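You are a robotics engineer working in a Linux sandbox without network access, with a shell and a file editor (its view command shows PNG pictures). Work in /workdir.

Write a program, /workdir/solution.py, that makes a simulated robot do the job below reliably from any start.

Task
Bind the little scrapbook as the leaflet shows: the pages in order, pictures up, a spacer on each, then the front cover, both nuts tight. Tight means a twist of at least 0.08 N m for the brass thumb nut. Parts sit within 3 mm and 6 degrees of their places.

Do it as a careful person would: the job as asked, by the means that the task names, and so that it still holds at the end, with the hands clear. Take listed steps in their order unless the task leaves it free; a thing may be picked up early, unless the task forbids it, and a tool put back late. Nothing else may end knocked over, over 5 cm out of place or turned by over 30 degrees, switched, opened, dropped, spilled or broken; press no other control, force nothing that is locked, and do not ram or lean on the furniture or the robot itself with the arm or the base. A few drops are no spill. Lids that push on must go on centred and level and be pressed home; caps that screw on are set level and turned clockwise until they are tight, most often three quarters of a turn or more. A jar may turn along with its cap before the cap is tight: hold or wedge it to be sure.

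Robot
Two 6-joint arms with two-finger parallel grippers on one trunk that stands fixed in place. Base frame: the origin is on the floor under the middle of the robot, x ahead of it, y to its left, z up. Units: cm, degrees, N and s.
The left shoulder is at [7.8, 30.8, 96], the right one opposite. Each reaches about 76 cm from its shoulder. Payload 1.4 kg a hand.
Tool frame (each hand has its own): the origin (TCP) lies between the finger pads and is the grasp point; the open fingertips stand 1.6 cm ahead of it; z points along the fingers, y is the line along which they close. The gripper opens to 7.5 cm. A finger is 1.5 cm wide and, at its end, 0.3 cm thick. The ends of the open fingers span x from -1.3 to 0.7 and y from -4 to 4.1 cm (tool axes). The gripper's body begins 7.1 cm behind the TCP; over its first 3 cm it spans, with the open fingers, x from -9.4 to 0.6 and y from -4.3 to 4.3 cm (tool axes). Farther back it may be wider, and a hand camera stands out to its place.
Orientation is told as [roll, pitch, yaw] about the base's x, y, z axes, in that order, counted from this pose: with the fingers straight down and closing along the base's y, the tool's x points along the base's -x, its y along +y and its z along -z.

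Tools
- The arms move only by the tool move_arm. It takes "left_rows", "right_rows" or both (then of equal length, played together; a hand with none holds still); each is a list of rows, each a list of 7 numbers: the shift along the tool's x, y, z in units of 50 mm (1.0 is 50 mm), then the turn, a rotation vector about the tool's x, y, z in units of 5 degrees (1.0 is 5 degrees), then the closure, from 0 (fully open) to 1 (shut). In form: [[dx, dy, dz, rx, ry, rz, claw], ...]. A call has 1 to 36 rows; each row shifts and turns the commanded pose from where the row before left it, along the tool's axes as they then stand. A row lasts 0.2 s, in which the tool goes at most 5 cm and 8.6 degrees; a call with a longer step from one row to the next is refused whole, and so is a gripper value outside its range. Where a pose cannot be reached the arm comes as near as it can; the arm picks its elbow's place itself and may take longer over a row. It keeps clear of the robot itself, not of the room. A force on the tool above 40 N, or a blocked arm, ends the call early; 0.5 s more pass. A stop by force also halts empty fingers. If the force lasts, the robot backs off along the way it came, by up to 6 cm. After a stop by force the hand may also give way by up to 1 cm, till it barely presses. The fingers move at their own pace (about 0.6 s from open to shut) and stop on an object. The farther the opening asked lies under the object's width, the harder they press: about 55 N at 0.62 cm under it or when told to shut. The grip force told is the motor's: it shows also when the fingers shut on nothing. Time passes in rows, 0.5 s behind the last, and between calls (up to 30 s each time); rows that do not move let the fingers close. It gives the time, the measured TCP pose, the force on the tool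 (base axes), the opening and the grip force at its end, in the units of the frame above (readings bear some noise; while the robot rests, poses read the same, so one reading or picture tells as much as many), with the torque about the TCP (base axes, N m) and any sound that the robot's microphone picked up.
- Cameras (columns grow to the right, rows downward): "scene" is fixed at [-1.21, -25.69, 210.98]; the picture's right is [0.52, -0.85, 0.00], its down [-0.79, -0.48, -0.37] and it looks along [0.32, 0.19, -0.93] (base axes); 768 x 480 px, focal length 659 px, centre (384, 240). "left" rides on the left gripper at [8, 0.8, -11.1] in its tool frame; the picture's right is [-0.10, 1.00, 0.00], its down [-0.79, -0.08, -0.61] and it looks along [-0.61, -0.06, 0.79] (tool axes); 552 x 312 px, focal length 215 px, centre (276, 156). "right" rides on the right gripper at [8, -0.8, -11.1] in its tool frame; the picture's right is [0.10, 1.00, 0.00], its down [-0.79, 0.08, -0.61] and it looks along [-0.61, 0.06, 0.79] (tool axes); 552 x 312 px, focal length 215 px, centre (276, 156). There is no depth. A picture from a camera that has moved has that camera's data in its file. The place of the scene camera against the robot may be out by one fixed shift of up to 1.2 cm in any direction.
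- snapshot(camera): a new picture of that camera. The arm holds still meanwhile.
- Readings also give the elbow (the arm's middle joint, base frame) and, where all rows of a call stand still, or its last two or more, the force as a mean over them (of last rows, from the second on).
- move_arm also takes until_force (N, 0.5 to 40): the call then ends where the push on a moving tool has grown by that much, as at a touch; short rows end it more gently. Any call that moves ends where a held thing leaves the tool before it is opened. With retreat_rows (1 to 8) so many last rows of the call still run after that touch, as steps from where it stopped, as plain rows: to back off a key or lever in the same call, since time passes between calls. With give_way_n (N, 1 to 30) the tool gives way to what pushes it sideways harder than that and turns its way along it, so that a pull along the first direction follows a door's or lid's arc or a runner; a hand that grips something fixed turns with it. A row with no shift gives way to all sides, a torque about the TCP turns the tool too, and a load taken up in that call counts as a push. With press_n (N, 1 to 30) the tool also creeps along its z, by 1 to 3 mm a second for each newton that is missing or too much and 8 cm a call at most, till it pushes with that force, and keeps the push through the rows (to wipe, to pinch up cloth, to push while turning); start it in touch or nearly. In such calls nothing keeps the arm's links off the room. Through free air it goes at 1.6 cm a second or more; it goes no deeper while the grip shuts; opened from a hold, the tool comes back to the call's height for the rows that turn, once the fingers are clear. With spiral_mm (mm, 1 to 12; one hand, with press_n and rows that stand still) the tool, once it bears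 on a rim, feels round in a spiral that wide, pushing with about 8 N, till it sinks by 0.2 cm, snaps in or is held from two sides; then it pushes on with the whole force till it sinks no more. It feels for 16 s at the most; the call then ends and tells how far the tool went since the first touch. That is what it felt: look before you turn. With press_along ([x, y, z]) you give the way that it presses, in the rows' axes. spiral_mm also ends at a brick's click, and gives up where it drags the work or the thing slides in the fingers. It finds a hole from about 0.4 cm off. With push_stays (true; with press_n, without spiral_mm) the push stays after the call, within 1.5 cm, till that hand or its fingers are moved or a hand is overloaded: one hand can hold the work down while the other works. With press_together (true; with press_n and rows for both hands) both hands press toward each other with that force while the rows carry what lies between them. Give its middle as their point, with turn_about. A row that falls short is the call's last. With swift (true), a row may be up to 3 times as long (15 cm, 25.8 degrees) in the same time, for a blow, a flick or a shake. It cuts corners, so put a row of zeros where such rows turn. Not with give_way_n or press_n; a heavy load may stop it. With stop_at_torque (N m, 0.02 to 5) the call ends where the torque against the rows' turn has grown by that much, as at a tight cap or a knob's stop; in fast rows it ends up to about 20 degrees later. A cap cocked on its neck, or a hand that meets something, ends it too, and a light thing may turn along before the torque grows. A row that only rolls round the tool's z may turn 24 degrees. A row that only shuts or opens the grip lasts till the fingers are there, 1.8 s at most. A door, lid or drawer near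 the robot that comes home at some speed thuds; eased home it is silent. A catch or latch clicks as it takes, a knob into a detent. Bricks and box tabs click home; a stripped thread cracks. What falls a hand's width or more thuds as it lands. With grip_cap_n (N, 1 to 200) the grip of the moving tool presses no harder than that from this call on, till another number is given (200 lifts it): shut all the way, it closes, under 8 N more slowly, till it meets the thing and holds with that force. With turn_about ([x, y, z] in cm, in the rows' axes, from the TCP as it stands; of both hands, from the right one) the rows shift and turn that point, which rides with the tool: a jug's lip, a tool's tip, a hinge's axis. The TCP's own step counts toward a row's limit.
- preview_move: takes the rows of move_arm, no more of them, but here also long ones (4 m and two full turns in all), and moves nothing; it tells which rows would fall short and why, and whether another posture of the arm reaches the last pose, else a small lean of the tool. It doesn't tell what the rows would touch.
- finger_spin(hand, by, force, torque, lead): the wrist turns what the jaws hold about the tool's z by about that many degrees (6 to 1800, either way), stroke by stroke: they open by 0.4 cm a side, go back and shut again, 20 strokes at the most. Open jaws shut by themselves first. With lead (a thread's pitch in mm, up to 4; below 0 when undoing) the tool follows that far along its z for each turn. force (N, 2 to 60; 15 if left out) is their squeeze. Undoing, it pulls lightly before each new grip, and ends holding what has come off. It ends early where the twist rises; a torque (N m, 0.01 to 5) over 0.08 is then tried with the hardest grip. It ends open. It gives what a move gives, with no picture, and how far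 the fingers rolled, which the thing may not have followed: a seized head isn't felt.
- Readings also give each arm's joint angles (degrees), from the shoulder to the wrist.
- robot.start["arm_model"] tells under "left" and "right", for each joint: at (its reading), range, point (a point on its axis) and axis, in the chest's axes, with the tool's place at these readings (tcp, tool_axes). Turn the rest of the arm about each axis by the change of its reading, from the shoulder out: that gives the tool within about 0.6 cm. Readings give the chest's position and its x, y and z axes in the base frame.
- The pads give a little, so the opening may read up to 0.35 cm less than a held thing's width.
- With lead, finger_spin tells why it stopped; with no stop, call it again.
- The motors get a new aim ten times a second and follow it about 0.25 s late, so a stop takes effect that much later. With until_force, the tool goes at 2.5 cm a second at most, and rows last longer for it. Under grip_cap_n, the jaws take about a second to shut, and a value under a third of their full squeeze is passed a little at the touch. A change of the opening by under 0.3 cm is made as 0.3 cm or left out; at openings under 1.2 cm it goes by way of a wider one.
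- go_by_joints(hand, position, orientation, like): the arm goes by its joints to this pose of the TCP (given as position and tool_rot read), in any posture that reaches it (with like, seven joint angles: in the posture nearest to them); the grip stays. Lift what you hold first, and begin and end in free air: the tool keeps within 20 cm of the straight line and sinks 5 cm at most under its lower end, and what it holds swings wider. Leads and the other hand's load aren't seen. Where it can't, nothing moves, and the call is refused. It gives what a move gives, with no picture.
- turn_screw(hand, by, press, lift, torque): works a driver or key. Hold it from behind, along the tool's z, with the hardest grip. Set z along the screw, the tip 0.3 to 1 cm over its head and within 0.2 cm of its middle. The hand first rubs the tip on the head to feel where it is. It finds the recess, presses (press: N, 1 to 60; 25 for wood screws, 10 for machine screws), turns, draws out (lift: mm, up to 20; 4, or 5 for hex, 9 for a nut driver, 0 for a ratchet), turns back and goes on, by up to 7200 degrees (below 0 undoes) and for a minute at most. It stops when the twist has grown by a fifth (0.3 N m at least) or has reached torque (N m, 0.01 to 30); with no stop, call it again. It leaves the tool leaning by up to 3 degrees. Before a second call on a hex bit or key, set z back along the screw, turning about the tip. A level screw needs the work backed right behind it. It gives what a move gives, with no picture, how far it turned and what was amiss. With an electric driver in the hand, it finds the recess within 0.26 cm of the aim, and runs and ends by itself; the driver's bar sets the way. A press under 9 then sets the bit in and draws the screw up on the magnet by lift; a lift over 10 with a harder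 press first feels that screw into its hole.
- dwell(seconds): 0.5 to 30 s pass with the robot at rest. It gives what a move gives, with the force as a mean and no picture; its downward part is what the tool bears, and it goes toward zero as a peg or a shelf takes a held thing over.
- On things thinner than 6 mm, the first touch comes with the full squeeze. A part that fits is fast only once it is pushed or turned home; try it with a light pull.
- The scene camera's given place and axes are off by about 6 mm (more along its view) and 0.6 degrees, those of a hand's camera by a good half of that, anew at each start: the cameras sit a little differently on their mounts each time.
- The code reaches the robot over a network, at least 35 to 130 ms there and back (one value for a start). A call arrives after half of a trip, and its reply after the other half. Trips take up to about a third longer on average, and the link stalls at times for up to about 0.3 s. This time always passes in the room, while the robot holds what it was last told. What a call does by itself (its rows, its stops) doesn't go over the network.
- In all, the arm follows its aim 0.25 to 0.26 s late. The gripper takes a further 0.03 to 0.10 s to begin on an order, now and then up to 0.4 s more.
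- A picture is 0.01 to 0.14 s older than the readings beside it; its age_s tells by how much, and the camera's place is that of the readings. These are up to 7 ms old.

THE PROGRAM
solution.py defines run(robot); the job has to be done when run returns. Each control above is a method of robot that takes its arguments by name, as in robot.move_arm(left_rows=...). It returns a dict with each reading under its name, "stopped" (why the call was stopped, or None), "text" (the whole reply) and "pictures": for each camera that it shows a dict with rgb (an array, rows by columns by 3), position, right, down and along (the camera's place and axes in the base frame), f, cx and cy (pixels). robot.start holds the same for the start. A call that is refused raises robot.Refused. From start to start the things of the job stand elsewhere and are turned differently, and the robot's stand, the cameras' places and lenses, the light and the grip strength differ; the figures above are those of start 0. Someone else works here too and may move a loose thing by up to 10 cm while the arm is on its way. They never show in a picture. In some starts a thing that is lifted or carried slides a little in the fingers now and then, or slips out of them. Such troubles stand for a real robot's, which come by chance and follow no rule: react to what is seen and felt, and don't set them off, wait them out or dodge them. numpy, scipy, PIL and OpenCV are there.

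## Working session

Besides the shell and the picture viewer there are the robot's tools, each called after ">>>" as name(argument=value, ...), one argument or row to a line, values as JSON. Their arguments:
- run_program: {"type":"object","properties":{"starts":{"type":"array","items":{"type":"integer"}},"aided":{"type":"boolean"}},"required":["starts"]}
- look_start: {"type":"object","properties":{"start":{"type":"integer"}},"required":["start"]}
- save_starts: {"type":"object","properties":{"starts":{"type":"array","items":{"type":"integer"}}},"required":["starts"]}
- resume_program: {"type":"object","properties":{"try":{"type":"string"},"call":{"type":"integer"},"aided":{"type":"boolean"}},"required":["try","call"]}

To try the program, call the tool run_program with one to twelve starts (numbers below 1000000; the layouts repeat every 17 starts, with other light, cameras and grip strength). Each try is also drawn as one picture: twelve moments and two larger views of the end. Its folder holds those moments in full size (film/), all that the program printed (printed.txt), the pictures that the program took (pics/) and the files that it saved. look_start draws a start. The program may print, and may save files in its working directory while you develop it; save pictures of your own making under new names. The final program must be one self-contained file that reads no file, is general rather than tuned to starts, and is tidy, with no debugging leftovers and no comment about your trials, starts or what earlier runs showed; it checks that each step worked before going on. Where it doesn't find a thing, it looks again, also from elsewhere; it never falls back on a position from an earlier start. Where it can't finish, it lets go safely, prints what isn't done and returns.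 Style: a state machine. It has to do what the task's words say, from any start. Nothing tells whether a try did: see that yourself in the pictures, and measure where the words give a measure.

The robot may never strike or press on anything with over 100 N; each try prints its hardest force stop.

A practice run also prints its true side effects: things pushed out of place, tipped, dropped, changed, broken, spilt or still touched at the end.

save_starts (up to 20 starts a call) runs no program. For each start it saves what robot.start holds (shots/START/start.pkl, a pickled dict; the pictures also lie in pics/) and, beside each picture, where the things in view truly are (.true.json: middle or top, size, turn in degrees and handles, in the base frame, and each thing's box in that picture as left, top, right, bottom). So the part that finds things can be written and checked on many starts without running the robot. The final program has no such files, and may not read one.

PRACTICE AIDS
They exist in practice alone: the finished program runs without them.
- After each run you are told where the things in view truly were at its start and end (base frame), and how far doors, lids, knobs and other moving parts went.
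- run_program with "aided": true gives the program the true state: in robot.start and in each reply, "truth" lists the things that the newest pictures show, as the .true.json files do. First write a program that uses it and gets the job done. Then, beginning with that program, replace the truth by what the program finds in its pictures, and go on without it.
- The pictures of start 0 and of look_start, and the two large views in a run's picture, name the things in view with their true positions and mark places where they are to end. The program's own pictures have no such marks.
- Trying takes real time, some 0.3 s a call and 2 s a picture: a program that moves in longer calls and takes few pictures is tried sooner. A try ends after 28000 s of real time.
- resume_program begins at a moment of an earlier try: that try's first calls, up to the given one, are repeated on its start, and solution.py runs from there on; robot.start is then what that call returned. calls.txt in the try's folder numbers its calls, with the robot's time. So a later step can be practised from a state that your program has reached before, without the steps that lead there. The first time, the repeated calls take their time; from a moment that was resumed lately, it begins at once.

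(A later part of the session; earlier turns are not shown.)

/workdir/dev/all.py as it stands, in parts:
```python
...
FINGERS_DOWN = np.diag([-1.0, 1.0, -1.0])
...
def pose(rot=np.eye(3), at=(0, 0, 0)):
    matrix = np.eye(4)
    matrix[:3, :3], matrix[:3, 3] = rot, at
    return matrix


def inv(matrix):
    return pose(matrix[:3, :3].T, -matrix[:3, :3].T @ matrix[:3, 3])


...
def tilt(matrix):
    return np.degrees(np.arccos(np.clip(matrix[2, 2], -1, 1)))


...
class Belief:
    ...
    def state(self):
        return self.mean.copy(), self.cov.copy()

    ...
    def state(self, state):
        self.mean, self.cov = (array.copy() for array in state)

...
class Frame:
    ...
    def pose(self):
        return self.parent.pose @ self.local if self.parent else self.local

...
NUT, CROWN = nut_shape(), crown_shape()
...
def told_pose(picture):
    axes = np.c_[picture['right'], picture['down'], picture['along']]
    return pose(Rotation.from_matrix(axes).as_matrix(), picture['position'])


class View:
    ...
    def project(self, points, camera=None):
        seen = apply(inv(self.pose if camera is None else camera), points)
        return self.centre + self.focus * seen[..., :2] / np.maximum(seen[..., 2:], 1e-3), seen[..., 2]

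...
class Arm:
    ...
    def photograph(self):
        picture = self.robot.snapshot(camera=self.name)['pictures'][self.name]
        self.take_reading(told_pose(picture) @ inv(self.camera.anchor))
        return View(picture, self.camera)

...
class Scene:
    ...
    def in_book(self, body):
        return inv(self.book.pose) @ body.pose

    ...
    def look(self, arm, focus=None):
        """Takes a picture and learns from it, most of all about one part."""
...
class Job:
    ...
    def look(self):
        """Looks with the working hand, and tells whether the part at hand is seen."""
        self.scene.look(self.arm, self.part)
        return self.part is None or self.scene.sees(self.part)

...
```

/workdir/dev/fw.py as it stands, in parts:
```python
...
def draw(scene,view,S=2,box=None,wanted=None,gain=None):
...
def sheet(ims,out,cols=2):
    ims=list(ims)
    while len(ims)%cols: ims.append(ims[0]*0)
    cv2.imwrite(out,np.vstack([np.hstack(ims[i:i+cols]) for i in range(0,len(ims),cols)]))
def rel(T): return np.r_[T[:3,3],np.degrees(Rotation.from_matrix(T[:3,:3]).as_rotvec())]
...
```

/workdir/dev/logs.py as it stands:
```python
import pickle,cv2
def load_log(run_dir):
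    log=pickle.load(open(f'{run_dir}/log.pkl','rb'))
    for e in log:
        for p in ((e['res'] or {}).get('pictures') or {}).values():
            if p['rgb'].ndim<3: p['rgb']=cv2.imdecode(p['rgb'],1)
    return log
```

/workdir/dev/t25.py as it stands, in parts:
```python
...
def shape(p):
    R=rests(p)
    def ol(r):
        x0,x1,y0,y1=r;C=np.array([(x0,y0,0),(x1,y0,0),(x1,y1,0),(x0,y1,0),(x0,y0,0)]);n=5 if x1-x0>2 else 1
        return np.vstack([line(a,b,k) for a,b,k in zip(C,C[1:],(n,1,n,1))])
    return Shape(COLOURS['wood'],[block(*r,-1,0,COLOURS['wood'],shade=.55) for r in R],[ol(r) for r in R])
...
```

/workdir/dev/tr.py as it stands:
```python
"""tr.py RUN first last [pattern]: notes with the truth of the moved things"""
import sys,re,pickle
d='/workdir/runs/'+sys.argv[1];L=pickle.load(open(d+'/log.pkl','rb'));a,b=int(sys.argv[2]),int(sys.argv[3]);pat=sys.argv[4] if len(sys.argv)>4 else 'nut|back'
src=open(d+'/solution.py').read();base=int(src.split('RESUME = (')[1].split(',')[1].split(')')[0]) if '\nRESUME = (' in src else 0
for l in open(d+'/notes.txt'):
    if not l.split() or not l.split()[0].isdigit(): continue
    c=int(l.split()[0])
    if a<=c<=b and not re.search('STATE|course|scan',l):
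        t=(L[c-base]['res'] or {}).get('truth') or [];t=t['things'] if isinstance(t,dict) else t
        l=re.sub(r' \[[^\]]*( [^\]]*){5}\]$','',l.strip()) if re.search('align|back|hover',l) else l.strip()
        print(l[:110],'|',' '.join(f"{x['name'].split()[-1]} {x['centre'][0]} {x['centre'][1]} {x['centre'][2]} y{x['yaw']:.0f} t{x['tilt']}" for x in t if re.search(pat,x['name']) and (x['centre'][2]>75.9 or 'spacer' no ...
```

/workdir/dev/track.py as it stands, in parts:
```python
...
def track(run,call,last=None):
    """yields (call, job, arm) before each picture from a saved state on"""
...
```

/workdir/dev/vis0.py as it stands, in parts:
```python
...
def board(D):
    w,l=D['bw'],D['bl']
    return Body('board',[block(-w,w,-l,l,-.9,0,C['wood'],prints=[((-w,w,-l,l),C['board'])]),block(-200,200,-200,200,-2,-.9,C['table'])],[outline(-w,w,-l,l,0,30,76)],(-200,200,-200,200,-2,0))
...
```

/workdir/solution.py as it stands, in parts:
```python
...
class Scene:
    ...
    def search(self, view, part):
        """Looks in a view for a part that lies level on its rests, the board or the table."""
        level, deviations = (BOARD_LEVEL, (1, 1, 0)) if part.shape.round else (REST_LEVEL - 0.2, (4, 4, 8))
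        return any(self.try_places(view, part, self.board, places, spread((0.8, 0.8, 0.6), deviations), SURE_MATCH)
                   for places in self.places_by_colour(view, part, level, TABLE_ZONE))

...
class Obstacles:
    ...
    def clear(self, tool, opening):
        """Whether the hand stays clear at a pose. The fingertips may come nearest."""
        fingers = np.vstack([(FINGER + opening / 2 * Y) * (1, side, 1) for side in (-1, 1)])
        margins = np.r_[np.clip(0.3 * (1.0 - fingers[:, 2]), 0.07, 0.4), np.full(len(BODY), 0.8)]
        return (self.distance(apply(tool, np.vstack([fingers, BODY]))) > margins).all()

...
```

```bash
cd /workdir; awk '$1>=590 && $1<=900' runs/026_start200030/notes.txt | sed 's/\b0\././g' | cut -c1-150 | awk '{ $2=""; print }' | head -230
```

```text
590  back [-.26 .24 .15] [1.80 .01 2.84] .97
592  back [-.21 .22 .04] [1.80 .01 2.84] 1.00
594  back [-.17 .19 -.07] [1.80 .01 2.84] .87
594  STATE stroke nut
595  twist 103.33 1.51 True -.04
597  STATE regrip nut
599  back [-.18 .49 .08] [1.80 .01 2.82] .97
601  back [-.21 .13 -.07] [1.80 .01 2.82] .91
601  STATE stroke nut
602  twist 14.01 1.51 True -.02
604  STATE check_tight nut
606  tight 17
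606  holes [-.00 .01 2.82] .00 1.00 -1.70
606  STATE choose None
606  grip right carry [.00 .31 2.09 119.80 118.78 -15.79] 1.63 4.03
606  STATE pick nut
610  merit .95 .97 .79 .04 False
612  hover [-.23 -.00 -.15] .94
614  hover [.10 -.09 .09] .94
616  down [.09 -.26 .00] .94
618  shut 1.51 36.10 [-.42 -43.80 -1.90 .12 .11 .00] .90
620  lifted 1.51 [.07 .24 -.08 .05 -.13 .42] .67
620  STATE carry nut
620  course 6.67 [-1.80 .00 .00 -.00 -.00 -169.89] (100.0, -50.0)
624  course 6.67 [-1.80 .00 .00 -.00 -.00 -169.92] (100.0, -50.0)
624  STATE set_nut nut
626  holes [.01 .25 4.16] .00 .52 -.40
628  holes [-.35 .28 3.82] .00 .57 -1.10
630  holes [-.19 .00 3.84] .00 .62 .60
632  holes [-.08 .14 4.34] .00 .67 .70
634  holes [-.20 .14 3.95] .00 .67 -.70
636  holes [-.07 .15 4.33] .00 .76 -.50
638  holes [-.13 .03 3.98] .00 .71 -.90
640  holes [-.23 -.04 3.99] .00 .81 -1.20
642  holes [-.13 .09 4.20] .00 .81 -.60
644  holes [-.23 .09 3.93] .00 .81 -.20
646  holes [-.28 .17 4.04] .00 .81 -.60
648  holes [-.25 .07 3.76] .00 .81 -.50
650  holes [-.18 .22 4.16] .00 .77 .00
652  holes [-.14 .06 3.94] .00 .78 -.90
654  holes [-.16 .16 3.96] .00 .78 .00
656  holes [-.08 .30 4.16] .00 .74 -.80
656  SETBACK the nut does not come over its post
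656  STATE recover nut
656  holes [-.08 .30 4.16] .00 .74 -.80
659  STATE carry nut
659  course 6.67 [-1.80 .00 .00 -.00 -.00 -169.87] (100.0, -50.0)
662  course 6.67 [-1.80 .00 .00 -.00 -.00 -169.87] (100.0, -50.0)
662  STATE set_nut nut
664  holes [.25 .05 4.03] .00 .78 .10
666  holes [.03 -.66 4.14] .00 .78 -.40
668  holes [-.23 .26 4.12] .00 .78 .20
670  holes [-.22 .20 4.36] .00 .78 .10
672  holes [-.33 .12 4.06] .00 .82 -1.10
674  holes [-.15 .26 3.99] .00 .83 -.20
676  holes [-.25 .19 4.02] .00 .87 .30
678  holes [-.23 .14 4.25] .00 .83 -1.10
680  holes [-.15 .15 4.15] .00 .87 -.70
682  holes [-.21 .11 4.25] .00 .87 .10
684  holes [-.17 .12 4.34] .00 .87 .00
686  holes [-.27 .08 3.96] .00 .87 -.40
688  holes [-.19 .07 4.20] .00 .87 -.10
690  holes [-.01 .09 3.98] .00 .87 -.40
690  push 1.21
692  holes [.05 .14 3.09] .00 .83 .50
692  STATE start_thread nut
693  twist 150.48 1.51 False .03
694  holes [.08 -1.24 3.02] .00 .55 1.30
695  twist -149.78 1.51 False -.04
695  SETBACK the nut has not caught its thread
695  STATE recover nut
695  holes [1.32 .70 2.76] .00 .55 .20
697  STATE set_down nut
697  set down 3.34 [-10.50 -5.99 -.93 1.49 -.10 30.31]
706  STATE find nut
709  FOUND nut 1.00 [-11.15 -5.30 -1.12 -.62 2.12 -2.58] 2.17 19
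709  FOUND nut .96 [-11.05 -5.46 -1.32 -3.14 .71 -4.18] 3.36 19
709  scan True []
709  STATE choose nut
709  SETBACK no hand can reach for the nut
709  STATE recover nut
712  STATE find nut
715  FOUND nut 1.00 [-11.24 -5.44 -.88 -7.43 3.76 -9.74] 8.41 19
715  FOUND nut 1.00 [-11.00 -5.34 -1.33 -7.92 2.57 .12] 8.45 19
715  scan False []
715  STATE choose nut
715  SETBACK no hand can reach for the nut
715  STATE recover nut
718  STATE find nut
720  FOUND nut 1.00 [-11.27 -5.49 -.79 -8.86 1.74 -7.72] 9.15 19
720  FOUND nut 1.00 [-11.11 -5.42 -1.13 -7.57 3.91 -4.51] 8.62 19
720  scan False []
720  STATE choose nut
720  grip right carry [-.36 -.37 1.99 -62.20 145.52 12.72] 1.63 4.03
720  STATE pick nut
723  merit .88 1.00 .77 .20 False
725  SETBACK the nut is not seen under the hand
725  STATE recover nut
728  STATE find nut
730  GONE nut .00 [-10.74 -5.82 -1.22 -3.64 2.56 -4.82]
730  FOUND nut 1.00 [-9.42 -14.58 -1.07 2.88 3.15 -.60] 4.10 19
730  FOUND nut 1.00 [-9.26 -14.66 -1.34 .76 .67 -2.59] .84 19
730  scan False []
730  STATE choose nut
730  grip right carry [-.32 .08 2.08 21.60 162.96 -2.98] 1.63 4.03
730  STATE pick nut
733  merit .89 1.00 .83 .18 False
735  hover [-.09 .45 -.07] .97
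737  hover [-.06 .08 .18] .93
739  hover [-.10 .01 -.01] 1.00
741  down [-.03 -.07 -.16] .93
743  down [.13 -.06 .05] .91
745  shut 1.51 37.30 [-8.76 -15.01 -1.01 -.21 -.11 5.10] .76
747  lifted 1.51 [-.19 .18 -.27 .19 .22 -3.11] .71
747  STATE carry nut
747  course 6.67 [-1.80 .00 .00 .00 .00 118.25] (100.0, -50.0)
750  course 6.25 [-1.80 .00 .00 .00 .00 128.19] (110.0, -50.0)
750  STATE set_nut nut
752  holes [-.24 .27 4.28] .00 .64 -.30
754  holes [-.26 .29 4.18] .00 .61 -.20
756  holes [-.21 .08 3.99] .00 .41 .20
758  holes [-.03 .20 4.42] .00 .61 -.10
760  holes [-.27 .13 3.82] .00 .57 .40
762  holes [-.44 .16 3.70] .00 .52 -.40
764  holes [-.12 -.05 3.83] .00 .52 -.20
766  holes [-.15 .30 4.22] .00 .68 1.20
768  holes [-.23 .36 4.31] .00 .73 -.30
770  holes [-.25 .32 4.04] .00 .64 .00
772  holes [-.20 .11 3.74] .00 .59 -1.00
774  holes [-.31 .13 4.10] .00 .65 -1.10
776  holes [-.12 .17 4.21] .00 .62 -.60
778  holes [-.21 .26 4.15] .00 .75 .10
780  holes [-.07 -.00 4.60] .00 .80 -1.40
782  holes [-.17 .07 4.03] .00 .80 -.60
782  SETBACK the nut does not come over its post
782  STATE recover nut
782  holes [-.17 .07 4.03] .00 .80 -.60
785  STATE carry nut
785  course 6.67 [-1.80 .00 .00 .00 .00 117.15] (100.0, -50.0)
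788  course 6.25 [-1.80 .00 .00 .00 .00 127.08] (110.0, -50.0)
788  STATE set_nut nut
790  holes [.02 -.21 3.93] .00 .60 -1.10
792  holes [-.40 .11 3.94] .00 .75 -.70
794  holes [-.11 .30 4.32] .00 .86 -.80
796  holes [-.13 .03 4.19] .00 .86 .00
798  holes [-.18 .30 4.09] .00 .85 -.20
800  holes [-.27 .19 4.12] .00 .80 .50
802  holes [-.13 .34 4.45] .00 .85 .10
804  holes [-.24 .32 3.89] .00 .85 -.70
806  holes [-.27 .40 4.08] .00 .85 -.30
808  holes [-.20 .20 4.00] .00 .84 -.20
810  holes [-.25 .12 4.26] .00 .86 .10
812  holes [-.18 -.12 4.02] .00 .80 .00
814  holes [-.15 .03 4.02] .00 .80 -.40
816  holes [-.16 .02 3.79] .00 .73 .20
818  holes [-.17 .04 4.28] .00 .86 -.30
820  holes [.07 .19 4.81] .00 .82 .70
820  SETBACK the nut does not come over its post
820  STATE recover nut
820  holes [.07 .19 4.81] .00 .82 .70
822  STATE set_down nut
822  set down 3.42 [-10.49 -6.01 -.93 -.80 -1.10 -42.10]
831  STATE find nut
833  FOUND nut 1.00 [-10.56 -5.60 -.63 2.66 -5.13 -2.32] 5.79 19
833  FOUND nut 1.00 [-10.57 -5.60 -.63 2.16 -4.79 -2.69] 5.28 19
833  scan True []
833  STATE choose nut
833  grip right carry [-.14 -.08 2.09 -44.14 164.72 3.77] 1.63 4.03
833  STATE pick nut
836  merit .85 1.00 .84 .25 False
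838  hover [-.14 .31 -.18] 1.00
840  hover [-.08 .03 .01] .86
842  down [-.04 .02 -.05] .89
844  shut 1.51 37.20 [-10.28 -5.99 -1.00 .04 -.16 -4.63] .75
846  lifted 1.51 [-.10 .04 -.20 -.26 .33 .28] .62
846  STATE carry nut
846  course inf [-1.80 .00 .00 .00 .00 -30.29] (.0, .0)
846  SETBACK the posts are out of reach with this grip on the nut
846  STATE recover nut
846  holes [-9.53 -5.95 -.14] .00 .62 -.40
848  STATE set_down nut
848  set down 3.21 [-10.51 -5.99 -.93 .45 1.42 -90.28]
852  FOLLOWED nut .50 .77 [-.12 .05 .27 .00 -.02 .00]
857  STATE find nut
860  FOUND nut .96 [-10.78 -5.73 -1.20 -.13 2.61 -1.80] 2.54 19
860  FOUND nut 1.00 [-10.64 -5.95 -1.47 -1.80 2.02 -2.67] 2.75 19
860  scan True []
860  STATE choose nut
860  SETBACK no hand can reach for the nut
860  STATE recover nut
863  STATE find nut
866  FOUND nut .93 [-10.92 -5.71 -.89 -2.68 7.76 -1.16] 8.19 19
866  FOUND nut .93 [-10.86 -5.67 -1.07 -2.60 7.45 -3.13] 7.86 19
866  scan True []
866  STATE choose nut
866  grip right carry [-.44 -.26 2.00 -41.65 152.23 8.39] 1.63 4.03
866  STATE pick nut
869  merit .79 .96 .78 .27 False
869  FOUND nut 1.00 [-10.46 -5.51 -1.52 -2.26 -.99 -2.41] 2.65 19
871  hover [.07 -.12 .09] 1.00
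873  hover [-.17 .02 -.04] 1.00
875  hover [-.16 .18 -.34] 1.00
877  hover [.05 .04 .06] 1.00
879  down [.14 .04 -.22] 1.00
881  down [.15 .04 .11] 1.00
883  shut 1.51 37.20 [-10.50 -6.01 -1.02 -.20 .41 17.75] 1.00
885  lifted 1.51 [-.11 -.03 -.11 .08 -.19 1.69] .96
885  STATE carry nut
885  course 6.25 [-1.80 .00 .00 .00 .00 77.70] (110.0, -50.0)
888  SETBACK a picture shows nothing that is known
888  STATE recover nut
888  holes [.02 .39 6.35] .00 None -.10
891  STATE carry nut
891  course 6.67 [-1.80 .00 .00 .00 .00 67.66] (100.0, -50.0)
894  course 6.25 [-1.80 .00 .00 .00 .00 77.58] (110.0, -50.0)
894  STATE set_nut nut
896  holes [-.09 .01 4.09] .00 .67 .00
898  holes [-.27 .04 3.88] .00 .65 -.10
900  holes [-.02 .14 4.30] .00 .71 .40
```

```bash
cd /workdir; python dev/t33.py 026_start200030 624 660 | sed 's/\b0\././g' | cut -c1-170; cat dev/fw.py | head -50
```

```text
625 r j [27.  66.3 37.2 68.6 13.3 72.9] res [-.12  1.56 -1.53  1.07 -.71 -.41] stroke [ 1.2 -2.8  5.9 -5.2  1.8  1.8]
627 r j [26.9 65.7 39.1 67.8 13.9 73.2] res [-.18  1.55 -.92  .84 -.42 -.35] stroke [ 1.2 -2.8  5.9 -5.2  1.8  1.8]
629 r j [26.9 65.5 39.5 67.6 13.6 73.3] res [-.16  1.58 -.63  .6  -.7  -.51] stroke [ 1.2 -2.8  5.8 -5.1  1.8  1.8]
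631 r j [26.9 65.2 38.9 68.  13.8 73.4] res [-.14  1.5  -1.44  1.11 -.66 -.6 ] stroke [ 1.2 -2.8  5.7 -5.1  1.8  1.8]
633 r j [26.9 65.5 39.3 67.8 13.9 74. ] res [-.14  1.79 -1.35  1.1  -.62 -.21] stroke [ 1.2 -2.8  5.6 -5.   1.8  1.8]
635 r j [26.8 65.3 38.7 68.2 14.1 73.8] res [-.29  1.66 -1.9   1.45 -.48 -.42] stroke [ 1.2 -2.8  5.6 -5.1  1.8  1.8]
637 r j [26.8 64.9 40.2 67.2 14.2 73.9] res [-.19  1.3  -.58  .58 -.51 -.48] stroke [ 1.2 -2.8  5.7 -5.1  1.8  1.8]
639 r j [26.8 64.7 40.7 67.2 14.  74. ] res [-.24  1.22 -.31  .64 -.75 -.58] stroke [ 1.2 -2.8  5.5 -5.   1.8  1.8]
641 r j [27.  64.  41.6 66.5 14.3 74.2] res [-.11  .64  .36  .1  -.6  -.54] stroke [ 1.2 -2.8  5.4 -5.   1.8  1.8]
643 r j [26.8 65.1 40.  67.5 14.4 74.4] res [-.32  1.66 -1.1   .99 -.68 -.46] stroke [ 1.2 -2.8  5.3 -4.9  1.8  1.8]
645 r j [26.8 64.7 40.4 67.4 14.6 74.5] res [-.18  1.26 -.43  .77 -.55 -.55] stroke [ 1.2 -2.8  5.4 -4.9  1.8  1.8]
647 r j [26.9 64.2 41.8 66.3 14.6 74.6] res [-.01  .81  .95 -.23 -.64 -.49] stroke [ 1.2 -2.8  5.3 -4.9  1.8  1.8]
649 r j [26.9 63.7 42.1 66.1 14.8 74.8] res [-.05  .34  1.35 -.59 -.56 -.33] stroke [ 1.2 -2.8  5.3 -4.9  1.8  1.8]
651 r j [26.6 64.7 40.7 67.  14.7 74.8] res [-.27  1.28 -.    .22 -.74 -.49] stroke [ 1.2 -2.8  5.3 -4.9  1.8  1.8]
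653 r j [26.7 64.3 41.3 66.6 14.8 74.9] res [-.11  .9   .73 -.22 -.74 -.54] stroke [ 1.2 -2.8  5.2 -4.9  1.8  1.8]
655 r j [26.8 64.4 40.7 66.8 15.  74.9] res [ .11  .91  .23 -.2  -.66 -.68] stroke [ 1.2 -2.8  5.3 -4.9  1.8  1.8]
import glob,pickle,time,sys,os
src=''.join(open(f).read() for f in sorted(glob.glob('/workdir/src/*.py')))
exec(compile(src,'/workdir/dev/all.py','exec'))
open('/workdir/dev/all.py','w').write(src)
np.set_printoptions(precision=2,suppress=True,linewidth=170)
def draw(scene,view,S=2,box=None,wanted=None,gain=None):
    g=gain or 1.3/view.gain.mean()
    im=cv2.resize(np.clip(view.rgb[:,:,::-1]*g,0,255).astype('uint8'),None,fx=S,fy=S,interpolation=cv2.INTER_CUBIC)
    view.follow()
    for e in measure_edges(view,scene.bodies,scene.covers,wanted or scene.bodies,2):
        uv=view.project(apply(e.body.pose,e.local))[0]
        for u,w,r in zip(uv,e.trust,e.misses(view)):
            cv2.circle(im,tuple(np.round(((u+.5)*S-.5)*8).astype(int)),8 if S<4 else 12,(255,0,0) if w<.25 else (0,255,0) if abs(r)<.5 else (0,0,255),-1,cv2.LINE_AA,3)
    return im if box is None else im[box[1]*S:box[3]*S,box[0]*S:box[2]*S]
def sheet(ims,out,cols=2):
    ims=list(ims)
    while len(ims)%cols: ims.append(ims[0]*0)
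    cv2.imwrite(out,np.vstack([np.hstack(ims[i:i+cols]) for i in range(0,len(ims),cols)]))
def rel(T): return np.r_[T[:3,3],np.degrees(Rotation.from_matrix(T[:3,:3]).as_rotvec())]
def palette(scene,view,acc):
    pix=np.stack(np.meshgrid(*(np.arange(s) for s in view.size)),-1)
    B=scene.bodies+scene.covers
    d,c,o=view.cast(B,pix);c=np.nan_to_num(c,nan=-1).reshape(*pix.shape[:2],3);o=o.reshape(pix.shape[:2])
    key=o*1e7+c@[1,256,65536.]/100
    for k in np.unique(key):
        m=cv2.erode((key==k).astype('uint8'),np.ones((3,3)))>0
        if m.sum()<12 or c[m][0][0]<0: continue
        acc.setdefault((B[o[m][0]].name,tuple(c[m][0].round().astype(int).tolist())),[]).append(np.median(view.rgb[m],0)/view.gain)
def show_palette(acc):
    for k,v in sorted(acc.items()):
        v=np.array(v);f=colour_features(v);print(k,len(v),np.median(v,0).round(),'sd',f.std(0),'range',np.exp(f[:,2].min()-np.median(f[:,2])).round(2),np.exp(f[:,2].max()-np.median(f[:,2])).round(2))
```

```bash
cd /workdir; cat dev/track.py; ls dev; grep -l "class Replay" dev/*
```

```text
exec(open('/workdir/dev/fw.py').read()); exec(open('/workdir/dev/logs.py').read())
_w=open('/workdir/dev/wrap.py').read(); exec(_w[:_w.index('def note(')])
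_cache={}
class Stub:
    Refused=type('Refused',(Exception,),{});entry=None
    def snapshot(s,camera): return s.entry['res']
def track(run,call,last=None):
    """yields (call, job, arm) before each picture from a saved state on"""
    d='/workdir/runs/'+run
    if run not in _cache: _cache.clear();_cache[run]=load_log(d),pickle.load(open(d+'/states.pkl','rb'))
    log,st=_cache[run]; base=min(k for k in st if k!='first'); stub=Stub(); job=_load(st[call],stub,st['first'])
    for i in range(call-base+1,len(log) if last is None else min(len(log),last-base+1)):
        e=log[i]
        if e['res'] is None: continue
        if e['name']=='snapshot':
            stub.entry=e; yield i+base,job,job.scene.arms[e['args']['camera']=='right']
        else:
            for a in job.scene.arms: a.take_reply(e['res']) if a.name+'_rows' in e['args'] or e['args'].get('hand')==a.name else None
def states(run):
    return [(int(l.split()[0]),*l.strip().split(' ',4)[3:]) for l in open(f'/workdir/runs/{run}/notes.txt') if ' STATE ' in l]
all.py
build.sh
crops.py
ed.py
events.py
fw.py
h1.py
kin.py
lib0.py
lib1.py
logs.py
nutcrops.py
ov.py
poses005.pkl
reach.py
replay.py
sheet.py
t1.py
t10.py
t11.py
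t12.py
t13.py
t14.py
t15.py
t16.py
t17.py
t18.py
t19.py
t2.py
t20.py
t21.py
t22.py
t23.py
t24.py
t25.py
t26.py
t27.py
t28.py
t29.py
t3.py
t30.py
t31.py
t32.py
t33.py
t34.py
t4.py
t5.py
t6.py
t7.py
t8.py
t9.py
tr.py
track.py
vis0.py
wrap.py
x.py
x_nut.py
x_prof.py
dev/replay.py
```

```bash
cd /workdir; cat > dev/t35.py <<'EOF'
exec(open('/workdir/dev/track.py').read())
def note(*a): pass
run,a,b=sys.argv[1],int(sys.argv[2]),int(sys.argv[3])
for c,job,arm in track(run,a,b):
    s=job.scene
    pre=s.in_book(job.part)[:3,3]-job.post
    s.look(arm,job.part)
    sl=s.belief.mean[arm.slack]
    print(c,'pre',pre,'post',s.in_book(job.part)[:3,3]-job.post,'slack',np.r_[sl[:3],np.degrees(sl[3:])],'off',s.belief.mean[arm.offsets].round(1),'nut',rel(inv(job.part.frame.local))[:3],round(tilt(job.part.pose),1))
EOF
python dev/t35.py 026_start200030 624 656 | sed 's/\b0\././g; s/  */ /g'
```

```text
626 pre [.08 .26 4.26] post [.01 .25 4.16] slack [-.49 .51 -.23 -.08 .29 .81] off [ .5 1.6 -2.4 4.4 .6 1.2] nut [.05 .61 2.01] .7
628 pre [-.17 .09 3.88] post [-.35 .28 3.82] slack [-.49 .54 -.26 -.04 .31 .8 ] off [ .5 1.7 -2.4 4.4 .6 1.2] nut [.05 .62 2.01] .4
630 pre [-.13 -.02 3.8 ] post [-.19 . 3.84] slack [-.4 .45 -.22 -.05 .24 .69] off [ .5 1.6 -2.4 4.4 .6 1.2] nut [.05 .64 2.03] .6
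632 pre [.03 .08 4.32] post [-.08 .14 4.34] slack [-.37 .38 -.19 -.06 .21 .63] off [ .5 1.6 -2.4 4.4 .6 1.2] nut [.05 .65 2.04] .4
634 pre [-.06 .03 3.96] post [-.2 .14 3.95] slack [-.37 .35 -.19 -.04 .21 .57] off [ .5 1.7 -2.4 4.4 .6 1.2] nut [.04 .67 2.05] .5
636 pre [ .1 -.01 4.36] post [-.07 .15 4.33] slack [-.41 .36 -.2 -.06 .21 .61] off [ .5 1.7 -2.5 4.4 .6 1.2] nut [.04 .68 2.05] .3
638 pre [-.07 .02 4.01] post [-.13 .03 3.98] slack [-.31 .26 -.22 -.1 .19 .5 ] off [ .5 1.7 -2.4 4.4 .6 1.2] nut [.04 .69 2.06] .4
640 pre [-.14 -.14 3.98] post [-.23 -.04 3.99] slack [-.27 .26 -.18 -.08 .17 .48] off [ .5 1.7 -2.4 4.4 .6 1.2] nut [.04 .71 2.07] .7
642 pre [-.07 .09 4.23] post [-.13 .09 4.2 ] slack [-.2 .16 -.18 -.12 .13 .38] off [ .5 1.6 -2.4 4.4 .6 1.2] nut [.04 .72 2.08] .5
644 pre [ .02 -.13 3.95] post [-.23 .09 3.93] slack [-.3 .25 -.18 -.08 .16 .47] off [ .5 1.7 -2.5 4.4 .6 1.2] nut [.04 .74 2.08] .6
646 pre [-.15 .03 4.04] post [-.28 .17 4.04] slack [-.31 .28 -.16 -.08 .16 .53] off [ .5 1.7 -2.5 4.4 .6 1.2] nut [.03 .75 2.09] .5
648 pre [-.2 .11 3.84] post [-.25 .07 3.76] slack [-.21 .15 -.23 -.1 .16 .41] off [ .5 1.7 -2.5 4.4 .6 1.2] nut [.03 .76 2.1 ] .6
650 pre [-.02 .11 4.16] post [-.18 .22 4.16] slack [-.19 .14 -.21 -.12 .16 .37] off [ .5 1.7 -2.5 4.4 .6 1.2] nut [.03 .77 2.1 ] .5
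652 pre [ .07 -.17 3.92] post [-.14 .06 3.94] slack [-.26 .24 -.17 -.08 .16 .47] off [ .5 1.7 -2.5 4.4 .6 1.2] nut [.03 .78 2.11] .6
654 pre [-.05 .01 3.97] post [-.16 .16 3.96] slack [-.26 .26 -.17 -.05 .14 .47] off [ .5 1.7 -2.5 4.4 .6 1.2] nut [.03 .8 2.11] .5
656 pre [.08 .28 4.23] post [-.08 .3 4.16] slack [-.24 .21 -.22 -.08 .14 .39] off [ .5 1.7 -2.5 4.4 .6 1.2] nut [.03 .81 2.12] .5
```

```bash
cd /workdir; cat > dev/t35.py <<'EOF'
exec(open('/workdir/dev/track.py').read())
def note(*a): pass
run,a,b=sys.argv[1],int(sys.argv[2]),int(sys.argv[3])
for c,job,arm in track(run,a,b):
    s=job.scene
    pre=s.in_book(job.part)[:3,3]-job.post
    st=s.belief.state;j=arm.joints; arm.photograph(); mid=s.in_book(job.part)[:3,3]-job.post; s.belief.state=st; arm.joints=j
    s.look(arm,job.part)
    T=arm.robot.entry['res'].get('truth') or []
    tn=[t for t in T if 'nut' in t['name']]; tb=[t for t in T if 'back' in t['name']]
    tr=[np.array(t.get('middle',t.get('top')))-tb[0]['middle'] for t in tn] if tb else ''
    print(c,'pre',pre,'mid',mid,'post',s.in_book(job.part)[:3,3]-job.post,'true',*tr)
EOF
python dev/t35.py 026_start200030 624 656 | sed 's/\b0\././g; s/  */ /g'; python dev/tr.py 026_start200030 686 697 | cut -c1-200
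```

```text
686 1018s holes [-0.27 0.08 3.96] 0.00 0.87 -0.40 | nut 56.3 -5.3 78.8 y-40 t0 nut 52.6 -5.7 80.2 y164 t2 back 54.5 -10.0 77.1 y-90 t0
688 1020s holes [-0.19 0.07 4.20] 0.00 0.87 -0.10 | nut 56.3 -5.3 78.8 y-40 t0 nut 52.7 -5.7 80.5 y164 t2 back 54.5 -10.0 77.1 y-90 t0
690 1023s holes [-0.01 0.09 3.98] 0.00 0.87 -0.40 | nut 56.3 -5.3 78.8 y-40 t0 nut 52.8 -5.7 80.2 y165 t3 back 54.5 -10.0 77.1 y-90 t0
690 1023s push 1.21 | nut 56.3 -5.3 78.8 y-40 t0 nut 52.8 -5.7 80.2 y165 t3 back 54.5 -10.0 77.1 y-90 t0
692 1025s holes [0.05 0.14 3.09] 0.00 0.83 0.50 | nut 56.3 -5.3 78.8 y-40 t0 nut 52.9 -5.7 79.4 y165 t3 back 54.5 -10.0 77.1 y-90 t0
693 1030s twist 150.48 1.51 False 0.03 | nut 56.4 -5.3 78.8 y-41 t0 nut 52.6 -6.2 79.3 y14 t4 back 54.6 -10.0 77.1 y-90 t0
694 1030s holes [0.08 -1.24 3.02] 0.00 0.55 1.30 | nut 56.4 -5.3 78.8 y-41 t0 nut 52.6 -6.2 79.3 y14 t4 back 54.6 -10.0 77.1 y-90 t0
695 1036s twist -149.78 1.51 False -0.04 | nut 56.3 -5.3 78.8 y-41 t0 nut 53.9 -4.6 79.1 y165 t4 back 54.5 -10.0 77.1 y-90 t0
695 1036s SETBACK the nut has not caught its thread | nut 56.3 -5.3 78.8 y-41 t0 nut 53.9 -4.6 79.1 y165 t4 back 54.5 -10.0 77.1 y-90 t0
695 1036s holes [1.32 0.70 2.76] 0.00 0.55 0.20 | nut 56.3 -5.3 78.8 y-41 t0 nut 53.9 -4.6 79.1 y165 t4 back 54.5 -10.0 77.1 y-90 t0
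697 1038s set down 3.34 [-10.50 -5.99 -0.93 1.49 -0.10 30.31] | nut 56.3 -5.3 78.8 y-41 t0 nut 53.9 -4.5 82.5 y165 t5 back 54.5 -10.0 77.1 y-90 t0Traceback (most recent call last):
  File "/workdir/dev/t35.py", line 11, in <module>
    tr=[np.array(t.get('middle',t.get('top')))-tb[0]['middle'] for t in tn] if tb else ''
                                               ~~~~~^^^^^^^^^^
KeyError: 'middle'
```

```bash
cd /workdir; cat dev/tr.py; python dev/tr.py 026_start200030 610 660 | cut -c1-200 | sed 's/nut 56.3 -5.3 78.8 y-40 t0//' | awk 'NR<14 || NR%3==0'
```

```text
"""tr.py RUN first last [pattern]: notes with the truth of the moved things"""
import sys,re,pickle
d='/workdir/runs/'+sys.argv[1];L=pickle.load(open(d+'/log.pkl','rb'));a,b=int(sys.argv[2]),int(sys.argv[3]);pat=sys.argv[4] if len(sys.argv)>4 else 'nut|back'
src=open(d+'/solution.py').read();base=int(src.split('RESUME = (')[1].split(',')[1].split(')')[0]) if '\nRESUME = (' in src else 0
for l in open(d+'/notes.txt'):
    if not l.split() or not l.split()[0].isdigit(): continue
    c=int(l.split()[0])
    if a<=c<=b and not re.search('STATE|course|scan',l):
        t=(L[c-base]['res'] or {}).get('truth') or [];t=t['things'] if isinstance(t,dict) else t
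        l=re.sub(r' \[[^\]]*( [^\]]*){5}\]$','',l.strip()) if re.search('align|back|hover',l) else l.strip()
        print(l[:110],'|',' '.join(f"{x['name'].split()[-1]} {x['centre'][0]} {x['centre'][1]} {x['centre'][2]} y{x['yaw']:.0f} t{x['tilt']}" for x in t if re.search(pat,x['name']) and (x['centre'][2]>75.9 or 'spacer' not in x['name'])))
610 919s merit 0.95 0.97 0.79 0.04 False |  nut 54.1 -49.1 74.0 y-31 t0 back 54.5 -10.0 77.1 y-90 t0
612 921s hover [-0.23 -0.00 -0.15] 0.94 |  nut 54.1 -49.1 74.0 y-31 t0 back 54.5 -10.0 77.1 y-90 t0
614 923s hover [0.10 -0.09 0.09] 0.94 |  nut 54.1 -49.1 74.0 y-31 t0 back 54.5 -10.0 77.1 y-90 t0
616 925s down [0.09 -0.26 0.00] 0.94 |  nut 54.1 -49.1 74.0 y-31 t0 back 54.5 -10.0 77.1 y-90 t0
618 926s shut 1.51 36.10 [-0.42 -43.80 -1.90 0.12 0.11 0.00] 0.90 |  nut 54.2 -49.1 74.0 y-31 t0 back 54.5 -10.0 77.1 y-90 t0
620 928s lifted 1.51 [0.07 0.24 -0.08 0.05 -0.13 0.42] 0.67 |  nut 53.7 -49.0 74.4 y-31 t1 back 54.5 -10.0 77.1 y-90 t0
626 944s holes [0.01 0.25 4.16] 0.00 0.52 -0.40 |  nut 52.7 -5.3 80.2 y162 t0 back 54.5 -10.0 77.1 y-90 t0
628 948s holes [-0.35 0.28 3.82] 0.00 0.57 -1.10 |  nut 52.4 -5.3 79.9 y163 t1 back 54.5 -10.0 77.1 y-90 t0
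630 950s holes [-0.19 0.00 3.84] 0.00 0.62 0.60 |  nut 52.5 -5.5 79.9 y162 t0 back 54.5 -10.0 77.1 y-90 t0
632 953s holes [-0.08 0.14 4.34] 0.00 0.67 0.70 |  nut 52.6 -5.4 80.4 y162 t1 back 54.5 -10.0 77.1 y-90 t0
634 955s holes [-0.20 0.14 3.95] 0.00 0.67 -0.70 |  nut 52.5 -5.4 80.0 y163 t1 back 54.5 -10.0 77.1 y-90 t0
636 958s holes [-0.07 0.15 4.33] 0.00 0.76 -0.50 |  nut 52.7 -5.4 80.4 y163 t1 back 54.5 -10.0 77.1 y-90 t0
638 960s holes [-0.13 0.03 3.98] 0.00 0.71 -0.90 |  nut 52.6 -5.5 80.1 y163 t1 back 54.5 -10.0 77.1 y-90 t0
642 965s holes [-0.13 0.09 4.20] 0.00 0.81 -0.60 |  nut 52.6 -5.5 80.3 y163 t1 back 54.5 -10.0 77.1 y-90 t0
648 972s holes [-0.25 0.07 3.76] 0.00 0.81 -0.50 |  nut 52.5 -5.6 79.9 y163 t1 back 54.5 -10.0 77.1 y-90 t0
654 980s holes [-0.16 0.16 3.96] 0.00 0.78 0.00 |  nut 52.6 -5.5 80.1 y164 t1 back 54.5 -10.0 77.1 y-90 t0
656 982s holes [-0.08 0.30 4.16] 0.00 0.74 -0.80 |  nut 52.7 -5.4 80.3 y164 t2 back 54.5 -10.0 77.1 y-90 t0
```

```bash
cd /workdir; cat > dev/t35.py <<'EOF'
exec(open('/workdir/dev/track.py').read())
def note(*a): pass
run,a,b=sys.argv[1],int(sys.argv[2]),int(sys.argv[3])
for c,job,arm in track(run,a,b):
    s=job.scene
    pre=s.in_book(job.part)[:3,3]-job.post
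    st=s.belief.state;j=arm.joints; arm.photograph(); mid=s.in_book(job.part)[:3,3]-job.post; s.belief.state=st; arm.joints=j
    b0=s.book.pose[:3,3].copy(); n0=job.part.pose[:3,3].copy()
    s.look(arm,job.part)
    print(c,'pre',pre,'mid',mid,'post',s.in_book(job.part)[:3,3]-job.post,'dbook',s.book.pose[:3,3]-b0,'dnut',job.part.pose[:3,3]-n0,{b.name[:5]:round(m,2) for b,m in s.matches.items()} if c==a+2 else '')
EOF
python dev/t35.py 026_start200030 624 644 | sed 's/\b0\././g; s/  */ /g'; ls runs | tail -22
```

```text
626 pre [.08 .26 4.26] mid [-.03 .34 4.27] post [.01 .25 4.16] dbook [-. .01 -. ] dnut [-.07 -.01 -.1 ] {'board': np.float64(1.0), 'posts': np.float64(.0), 'rests': np.float64(1.0), 'front': np.float64(.94), 'nut': np.float64(.52)}
628 pre [-.17 .09 3.88] mid [-.29 .16 3.89] post [-.35 .28 3.82] dbook [-. . .] dnut [-.19 .18 -.07] 
630 pre [-.13 -.02 3.8 ] mid [-.21 .02 3.84] post [-.19 . 3.84] dbook [-. . -.] dnut [-.05 .02 .04] 
632 pre [.03 .08 4.32] mid [-.06 .15 4.34] post [-.08 .14 4.34] dbook [-. . .] dnut [-.12 .05 .02] 
634 pre [-.06 .03 3.96] mid [-.15 .1 3.98] post [-.2 .14 3.95] dbook [. . .] dnut [-.15 .09 -.01] 
636 pre [ .1 -.01 4.36] mid [.01 .07 4.38] post [-.07 .15 4.33] dbook [-. . .] dnut [-.18 .14 -.03] 
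638 pre [-.07 .02 4.01] mid [-.17 .09 4.03] post [-.13 .03 3.98] dbook [-. . -.] dnut [-.07 .01 -.03] 
640 pre [-.14 -.14 3.98] mid [-.23 -.07 3.98] post [-.23 -.04 3.99] dbook [-. . .] dnut [-.09 .09 .01] 
642 pre [-.07 .09 4.23] mid [-.16 .14 4.24] post [-.13 .09 4.2 ] dbook [-. . -.] dnut [-.06 -. -.03] 
644 pre [ .02 -.13 3.95] mid [-.1 -.04 3.96] post [-.23 .09 3.93] dbook [. .01 . ] dnut [-.26 .2 -.02] 
017_start12
018_start12
019_start12
020_start12
021_start1
021_start6
022_start102017
022_start119037
022_start136061
022_start153080
023_start119037
024_start24
024_start7
025_start41
025_start58
026_start200025
026_start200030
026_start200032
026_start200034
027_start200030
028_start200025
028_start200030
```

```bash
cd /workdir; cat > dev/t36.py <<'EOF'
exec(open('/workdir/dev/fw.py').read())
def meas(r,h): return pose(Rotation.from_euler('xyz', r[h + '_tool_rot'], degrees=True).as_matrix() @ FINGERS_DOWN, r[h + '_position'])
for run in sys.argv[1:]:
    L=pickle.load(open(f'/workdir/runs/{run}/log.pkl','rb'))
    for h in ('left','right'):
        mount=inv(meas(L[0]['res'],h))@told_pose(L[0]['res']['pictures'][h]);D=[];W=[]
        for p,e in zip(L,L[1:]):
            if e['name']=='snapshot' and e['args']['camera']==h and p['name']=='move_arm':
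                A,B=meas(p['res'],h),told_pose(e['res']['pictures'][h])@inv(mount)
                D.append(rel(inv(A)@B));W.append(B[:3,3]-A[:3,3])
        D=np.array(D);print(run,h,len(D),'mean',D.mean(0),'sd',D.std(0),'world sd',np.std(W,0))
print([k for k in e['res']], [k for k in L[-2]['res']])
print([ (k,v) for x in L[40:60] if x['name']=='snapshot' for k,v in x['res'].items() if k not in('pictures','truth')][:8])
EOF
python dev/t36.py 026_start200025 026_start200030 026_start200034 022_start153080
```

```text
026_start200025 left 61 mean [-0.01 -0.01  0.01  0.1   0.09 -0.01] sd [0.02 0.02 0.02 0.05 0.04 0.04] world sd [0.02 0.02 0.02]
026_start200025 right 229 mean [-0.04 -0.1  -0.01  0.06 -0.03  0.01] sd [0.03 0.04 0.02 0.05 0.04 0.03] world sd [0.04 0.03 0.02]
026_start200030 left 51 mean [ 0.05  0.01 -0.   -0.08  0.09  0.04] sd [0.03 0.02 0.02 0.04 0.03 0.03] world sd [0.02 0.02 0.03]
026_start200030 right 323 mean [-0.1   0.07  0.01  0.02  0.12 -0.01] sd [0.04 0.07 0.02 0.06 0.05 0.04] world sd [0.05 0.08 0.03]
026_start200034 left 126 mean [ 0.04 -0.03 -0.01 -0.01 -0.03 -0.05] sd [0.03 0.02 0.02 0.03 0.03 0.04] world sd [0.03 0.03 0.02]
026_start200034 right 93 mean [ 0.03  0.08  0.03  0.05  0.01 -0.04] sd [0.04 0.05 0.02 0.06 0.04 0.05] world sd [0.05 0.05 0.02]
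022_start153080 left 93 mean [ 0.05 -0.01  0.   -0.    0.04  0.01] sd [0.04 0.02 0.02 0.05 0.04 0.04] world sd [0.02 0.03 0.02]
022_start153080 right 94 mean [ 0.03  0.12 -0.02 -0.02 -0.    0.01] sd [0.05 0.06 0.04 0.07 0.04 0.06] world sd [0.05 0.06 0.04]
['stopped', 'text', 'time_s', 'left_position', 'left_tool_rot', 'left_contact_force', 'left_wrist_torque', 'left_width', 'left_finger_force', 'left_joint angles', 'left_elbow', 'right_position', 'right_tool_rot', 'right_contact_force', 'right_wrist_torque', 'right_width', 'right_finger_force', 'right_joint angles', 'right_elbow', "right joints allow a turn about the tool's z of", 'chest position', 'chest axes', 'truth', 'pictures'] ['stopped', 'text', 'taken', 'truth', 'pictures']
[('stopped', None), ('text', 'taken'), ('taken', ''), ('stopped', None), ('text', 'taken'), ('taken', ''), ('stopped', None), ('text', 'taken')]
```

```bash
cd /workdir; cat > dev/t37.py <<'EOF'
"""estimate minus truth of the held nut while it is lined up"""
import sys,re,pickle,numpy as np
np.set_printoptions(precision=2,suppress=True,linewidth=200)
for run in sys.argv[1:]:
    d='/workdir/runs/'+run;L=pickle.load(open(d+'/log.pkl','rb'));st=None;seq=[];board=None
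    if '\nRESUME' in open(d+'/solution.py').read(): continue
    for e in L:
        for x in (e['res'] or {}).get('truth') or []:
            if 'board' in x['name'] and board is None: board=np.array(x['centre'])
    def flush():
        if seq:
            s=np.array(seq);print(run,int(s[0,0]),'n',len(s),'first',s[:2,1:].mean(0),'last',s[-3:,1:].mean(0));seq.clear()
    for l in open(d+'/notes.txt'):
        w=l.split()
        if len(w)>3 and w[2]=='STATE': flush();st=w[3]
        elif len(w)>3 and w[2]=='holes' and st=='set_nut':
            est=np.array([float(x) for x in re.search(r'\[(.*?)\]',l).group(1).split()])
            T=[np.array(x['centre']) for x in L[int(w[0])]['res'].get('truth') or [] if 'nut' in x['name']]
            if not T: continue
            t=max(T,key=lambda t:t[2])-np.r_[board[:2]+(2.5,4.69),75.4+.55]
            t[0]-=1.8*np.sign(t[0]);seq.append([int(w[0]),*(est-t)])
    flush()
EOF
python dev/t37.py $(ls runs | grep -E '^02[1-6]')
```

```text
024_start24 39 n 6 first [ 0.11  0.11 -0.  ] last [ 0.08  0.05 -0.08]
024_start7 33 n 9 first [ 0.1   0.01 -0.03] last [ 0.08  0.06 -0.04]
025_start41 31 n 6 first [0.06 0.08 0.02] last [-0.01  0.05 -0.03]
025_start41 52 n 4 first [ 0.08  0.12 -0.01] last [0.08 0.09 0.06]
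025_start41 208 n 4 first [ 0.02 -0.01  0.03] last [-0.01  0.04 -0.08]
025_start58 31 n 7 first [0.05 0.05 0.01] last [-0.    0.04  0.01]
025_start58 168 n 2 first [-0.08 -0.03  0.05] last [-0.08 -0.03  0.05]
026_start200025 477 n 7 first [ 0.07 -0.   -0.02] last [ 0.06  0.04 -0.03]
026_start200025 728 n 5 first [-0.06 -0.04  0.05] last [-0.02  0.03 -0.01]
026_start200030 427 n 13 first [ 0.09 -0.06 -0.03] last [ 0.14 -0.01 -0.07]
026_start200030 626 n 16 first [-0.02  0.26 -0.11] last [-0.06  0.36 -0.2 ]
026_start200030 664 n 15 first [-0.16  0.74 -0.27] last [-0.15  0.49 -0.33]
026_start200030 752 n 16 first [ 0.05 -0.03  0.03] last [0.05 0.03 0.01]
026_start200030 790 n 16 first [ 0.01  0.09 -0.02] last [ 0.05  0.07 -0.02]
026_start200030 896 n 8 first [0.02 0.02 0.04] last [0.02 0.07 0.  ]
026_start200034 398 n 5 first [ 0.08  0.03 -0.08] last [ 0.05  0.01 -0.08]
026_start200034 510 n 3 first [-0.02  0.1  -0.01] last [-0.01  0.1  -0.02]
```

```bash
cd /workdir; cat > dev/t38.py <<'EOF'
exec(open('/workdir/dev/track.py').read())
def note(*a): pass
run=sys.argv[1];ims=[]
for a,want in eval(sys.argv[2]):
  for c,job,arm in track(run,a,max(want)):
    s=job.scene
    if job.state.__name__=='carry' and job.part.shape.round: job.part.shape=CROWN
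    v=s.look(arm,job.part)
    if c in want:
        u=v.project(job.part.middle)[0].round().astype(int);h=24
        box=(u[0]-h,u[1]-h,u[0]+h,u[1]+h)
        raw=cv2.resize(np.clip(v.rgb[box[1]:box[3],box[0]:box[2],::-1]*1.5/v.gain.mean(),0,255).astype('uint8'),None,fx=7,fy=7,interpolation=cv2.INTER_CUBIC)
        ims+=[np.vstack([raw,draw(s,v,7,box,[job.part],1.5/v.gain.mean())])]
sheet(ims,'v/a.png',len(ims))
EOF
python dev/t38.py 026_start200030 "[(620,[623,624]),(624,[626,656]),(750,[752])]"
```

```text
(no output)
```

View /workdir/v/a.png

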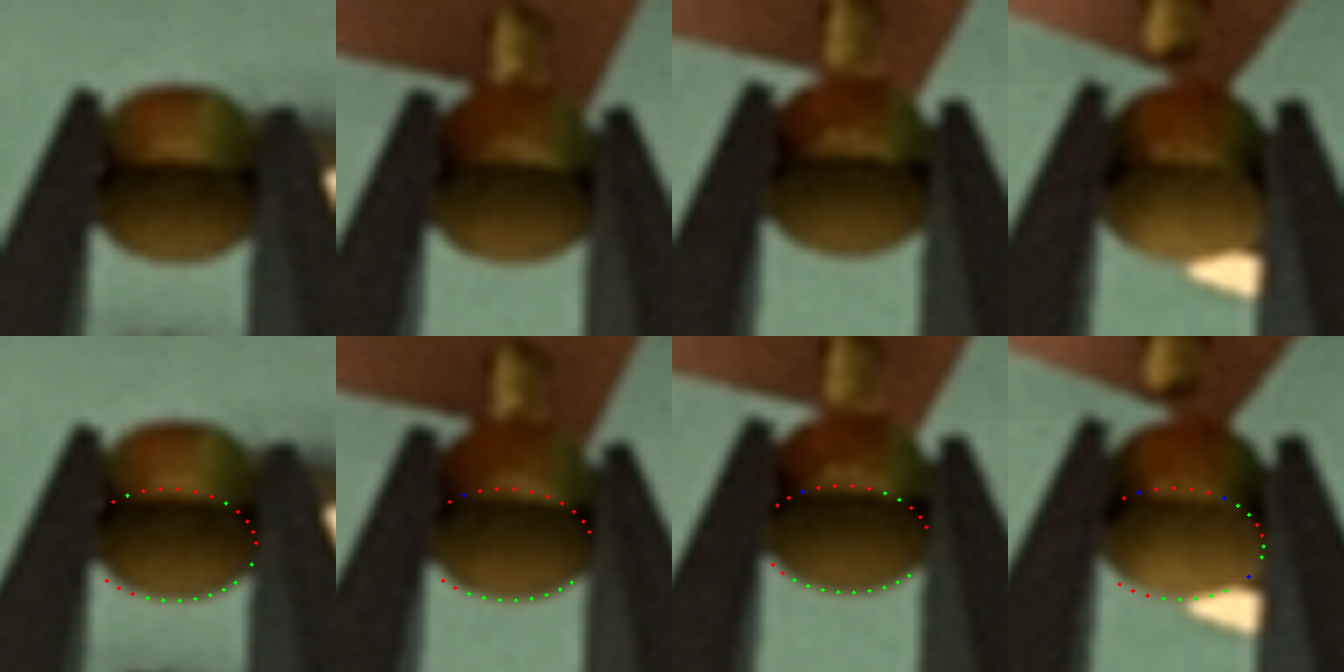

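```bash
cd /workdir; for r in runs/02[2-6]*; do awk -v r=$(basename $r) '/ STATE /{st=$4} st=="set_nut" && /push/{printf "%s %s: %s  push %s -> ", r,$1,last,$4; p=1; next} /holes/{ last=$4" "$5" "$6; if(p){print last, $NF; p=0} }' $r/notes.txt; done | sed 's/\b0\././g'; echo; for r in runs/026*; do echo $r; awk '/ STATE /{if(st=="thread"||st=="set_nut") printf "%s:%d/%d ", substr(nm,1,5), n-p, p; st=$4; nm=$5; n=0;p=0} /holes/{n++} /push/{p++}' $r/notes.txt; echo; done
```

```text
022_start119037 666:   push [.30 -> 022_start119037 710:   push [-.10 -> 022_start119037 716:   push [-.08 -> 022_start136061 608:   push [.05 -> 022_start136061 800:   push [.12 -> 022_start153080 307:   push [.03 -> 022_start153080 424:   push [-.02 -> 024_start24 47: [.09 .03 4.29]  push 1.52 -> [.08 .12 3.25] 5.30
024_start7 47: [-.00 -.12 3.92]  push 1.15 -> [.05 .06 3.30] 3.40
025_start41 39: [.01 -.06 4.16]  push 1.39 -> [.07 .09 3.32] 3.00
025_start41 56: [-.04 .06 4.01]  push 1.24 -> [-.02 .15 3.29] 3.50
025_start41 212: [.05 .01 4.24]  push 1.47 -> [.04 .06 3.25] 4.00
025_start58 41: [.04 -.04 4.23]  push 1.46 -> [.03 .05 3.33] 5.20
025_start58 168: [.03 -.05 4.24]  push 1.47 -> [.01 .01 3.35] 4.80
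026_start200025 487: [.06 -.02 4.11]  push 1.34 -> [.05 .08 3.29] 2.00
026_start200025 734: [-.01 .03 3.93]  push 1.16 -> [-.01 .11 3.27] 3.80
026_start200030 449: [-.04 .01 4.19]  push 1.42 -> [.10 .09 3.36] .10
026_start200030 690: [-.01 .09 3.98]  push 1.21 -> [.05 .14 3.09] .50
026_start200030 908: [.04 .01 4.16]  push 1.39 -> [.09 .04 3.33] 1.60
026_start200034 404: [.05 -.05 4.16]  push 1.39 -> [.03 .03 3.27] 5.40
026_start200034 512: [-.05 -.02 4.26]  push 1.49 -> [-.01 .13 3.30] 3.90

runs/026_start200025
blue:4/1 space:9/1 yello:6/2 space:16/4 space:2/1 space:4/1 green:4/1 space:9/4 pink:2/1 space:16/3 front:2/1 nut:6/1 nut:4/1 
runs/026_start200030
blue:15/2 space:2/1 yello:7/2 space:2/1 green:5/1 space:2/2 pink:7/3 space:1/2 front:16/2 front:9/1 nut:12/1 nut:16/0 nut:14/1 nut:16/0 nut:16/0 nut:7/1 
runs/026_start200032
blue:0/0 blue:16/6 blue:15/9 blue:15/8 blue:2/1 blue:16/10 blue:5/1 
runs/026_start200034
blue:4/1 space:4/1 yello:3/1 space:2/1 space:3/1 green:1/1 space:10/7 pink:4/2 space:4/2 front:4/1 nut:4/1 nut:2/1 
```

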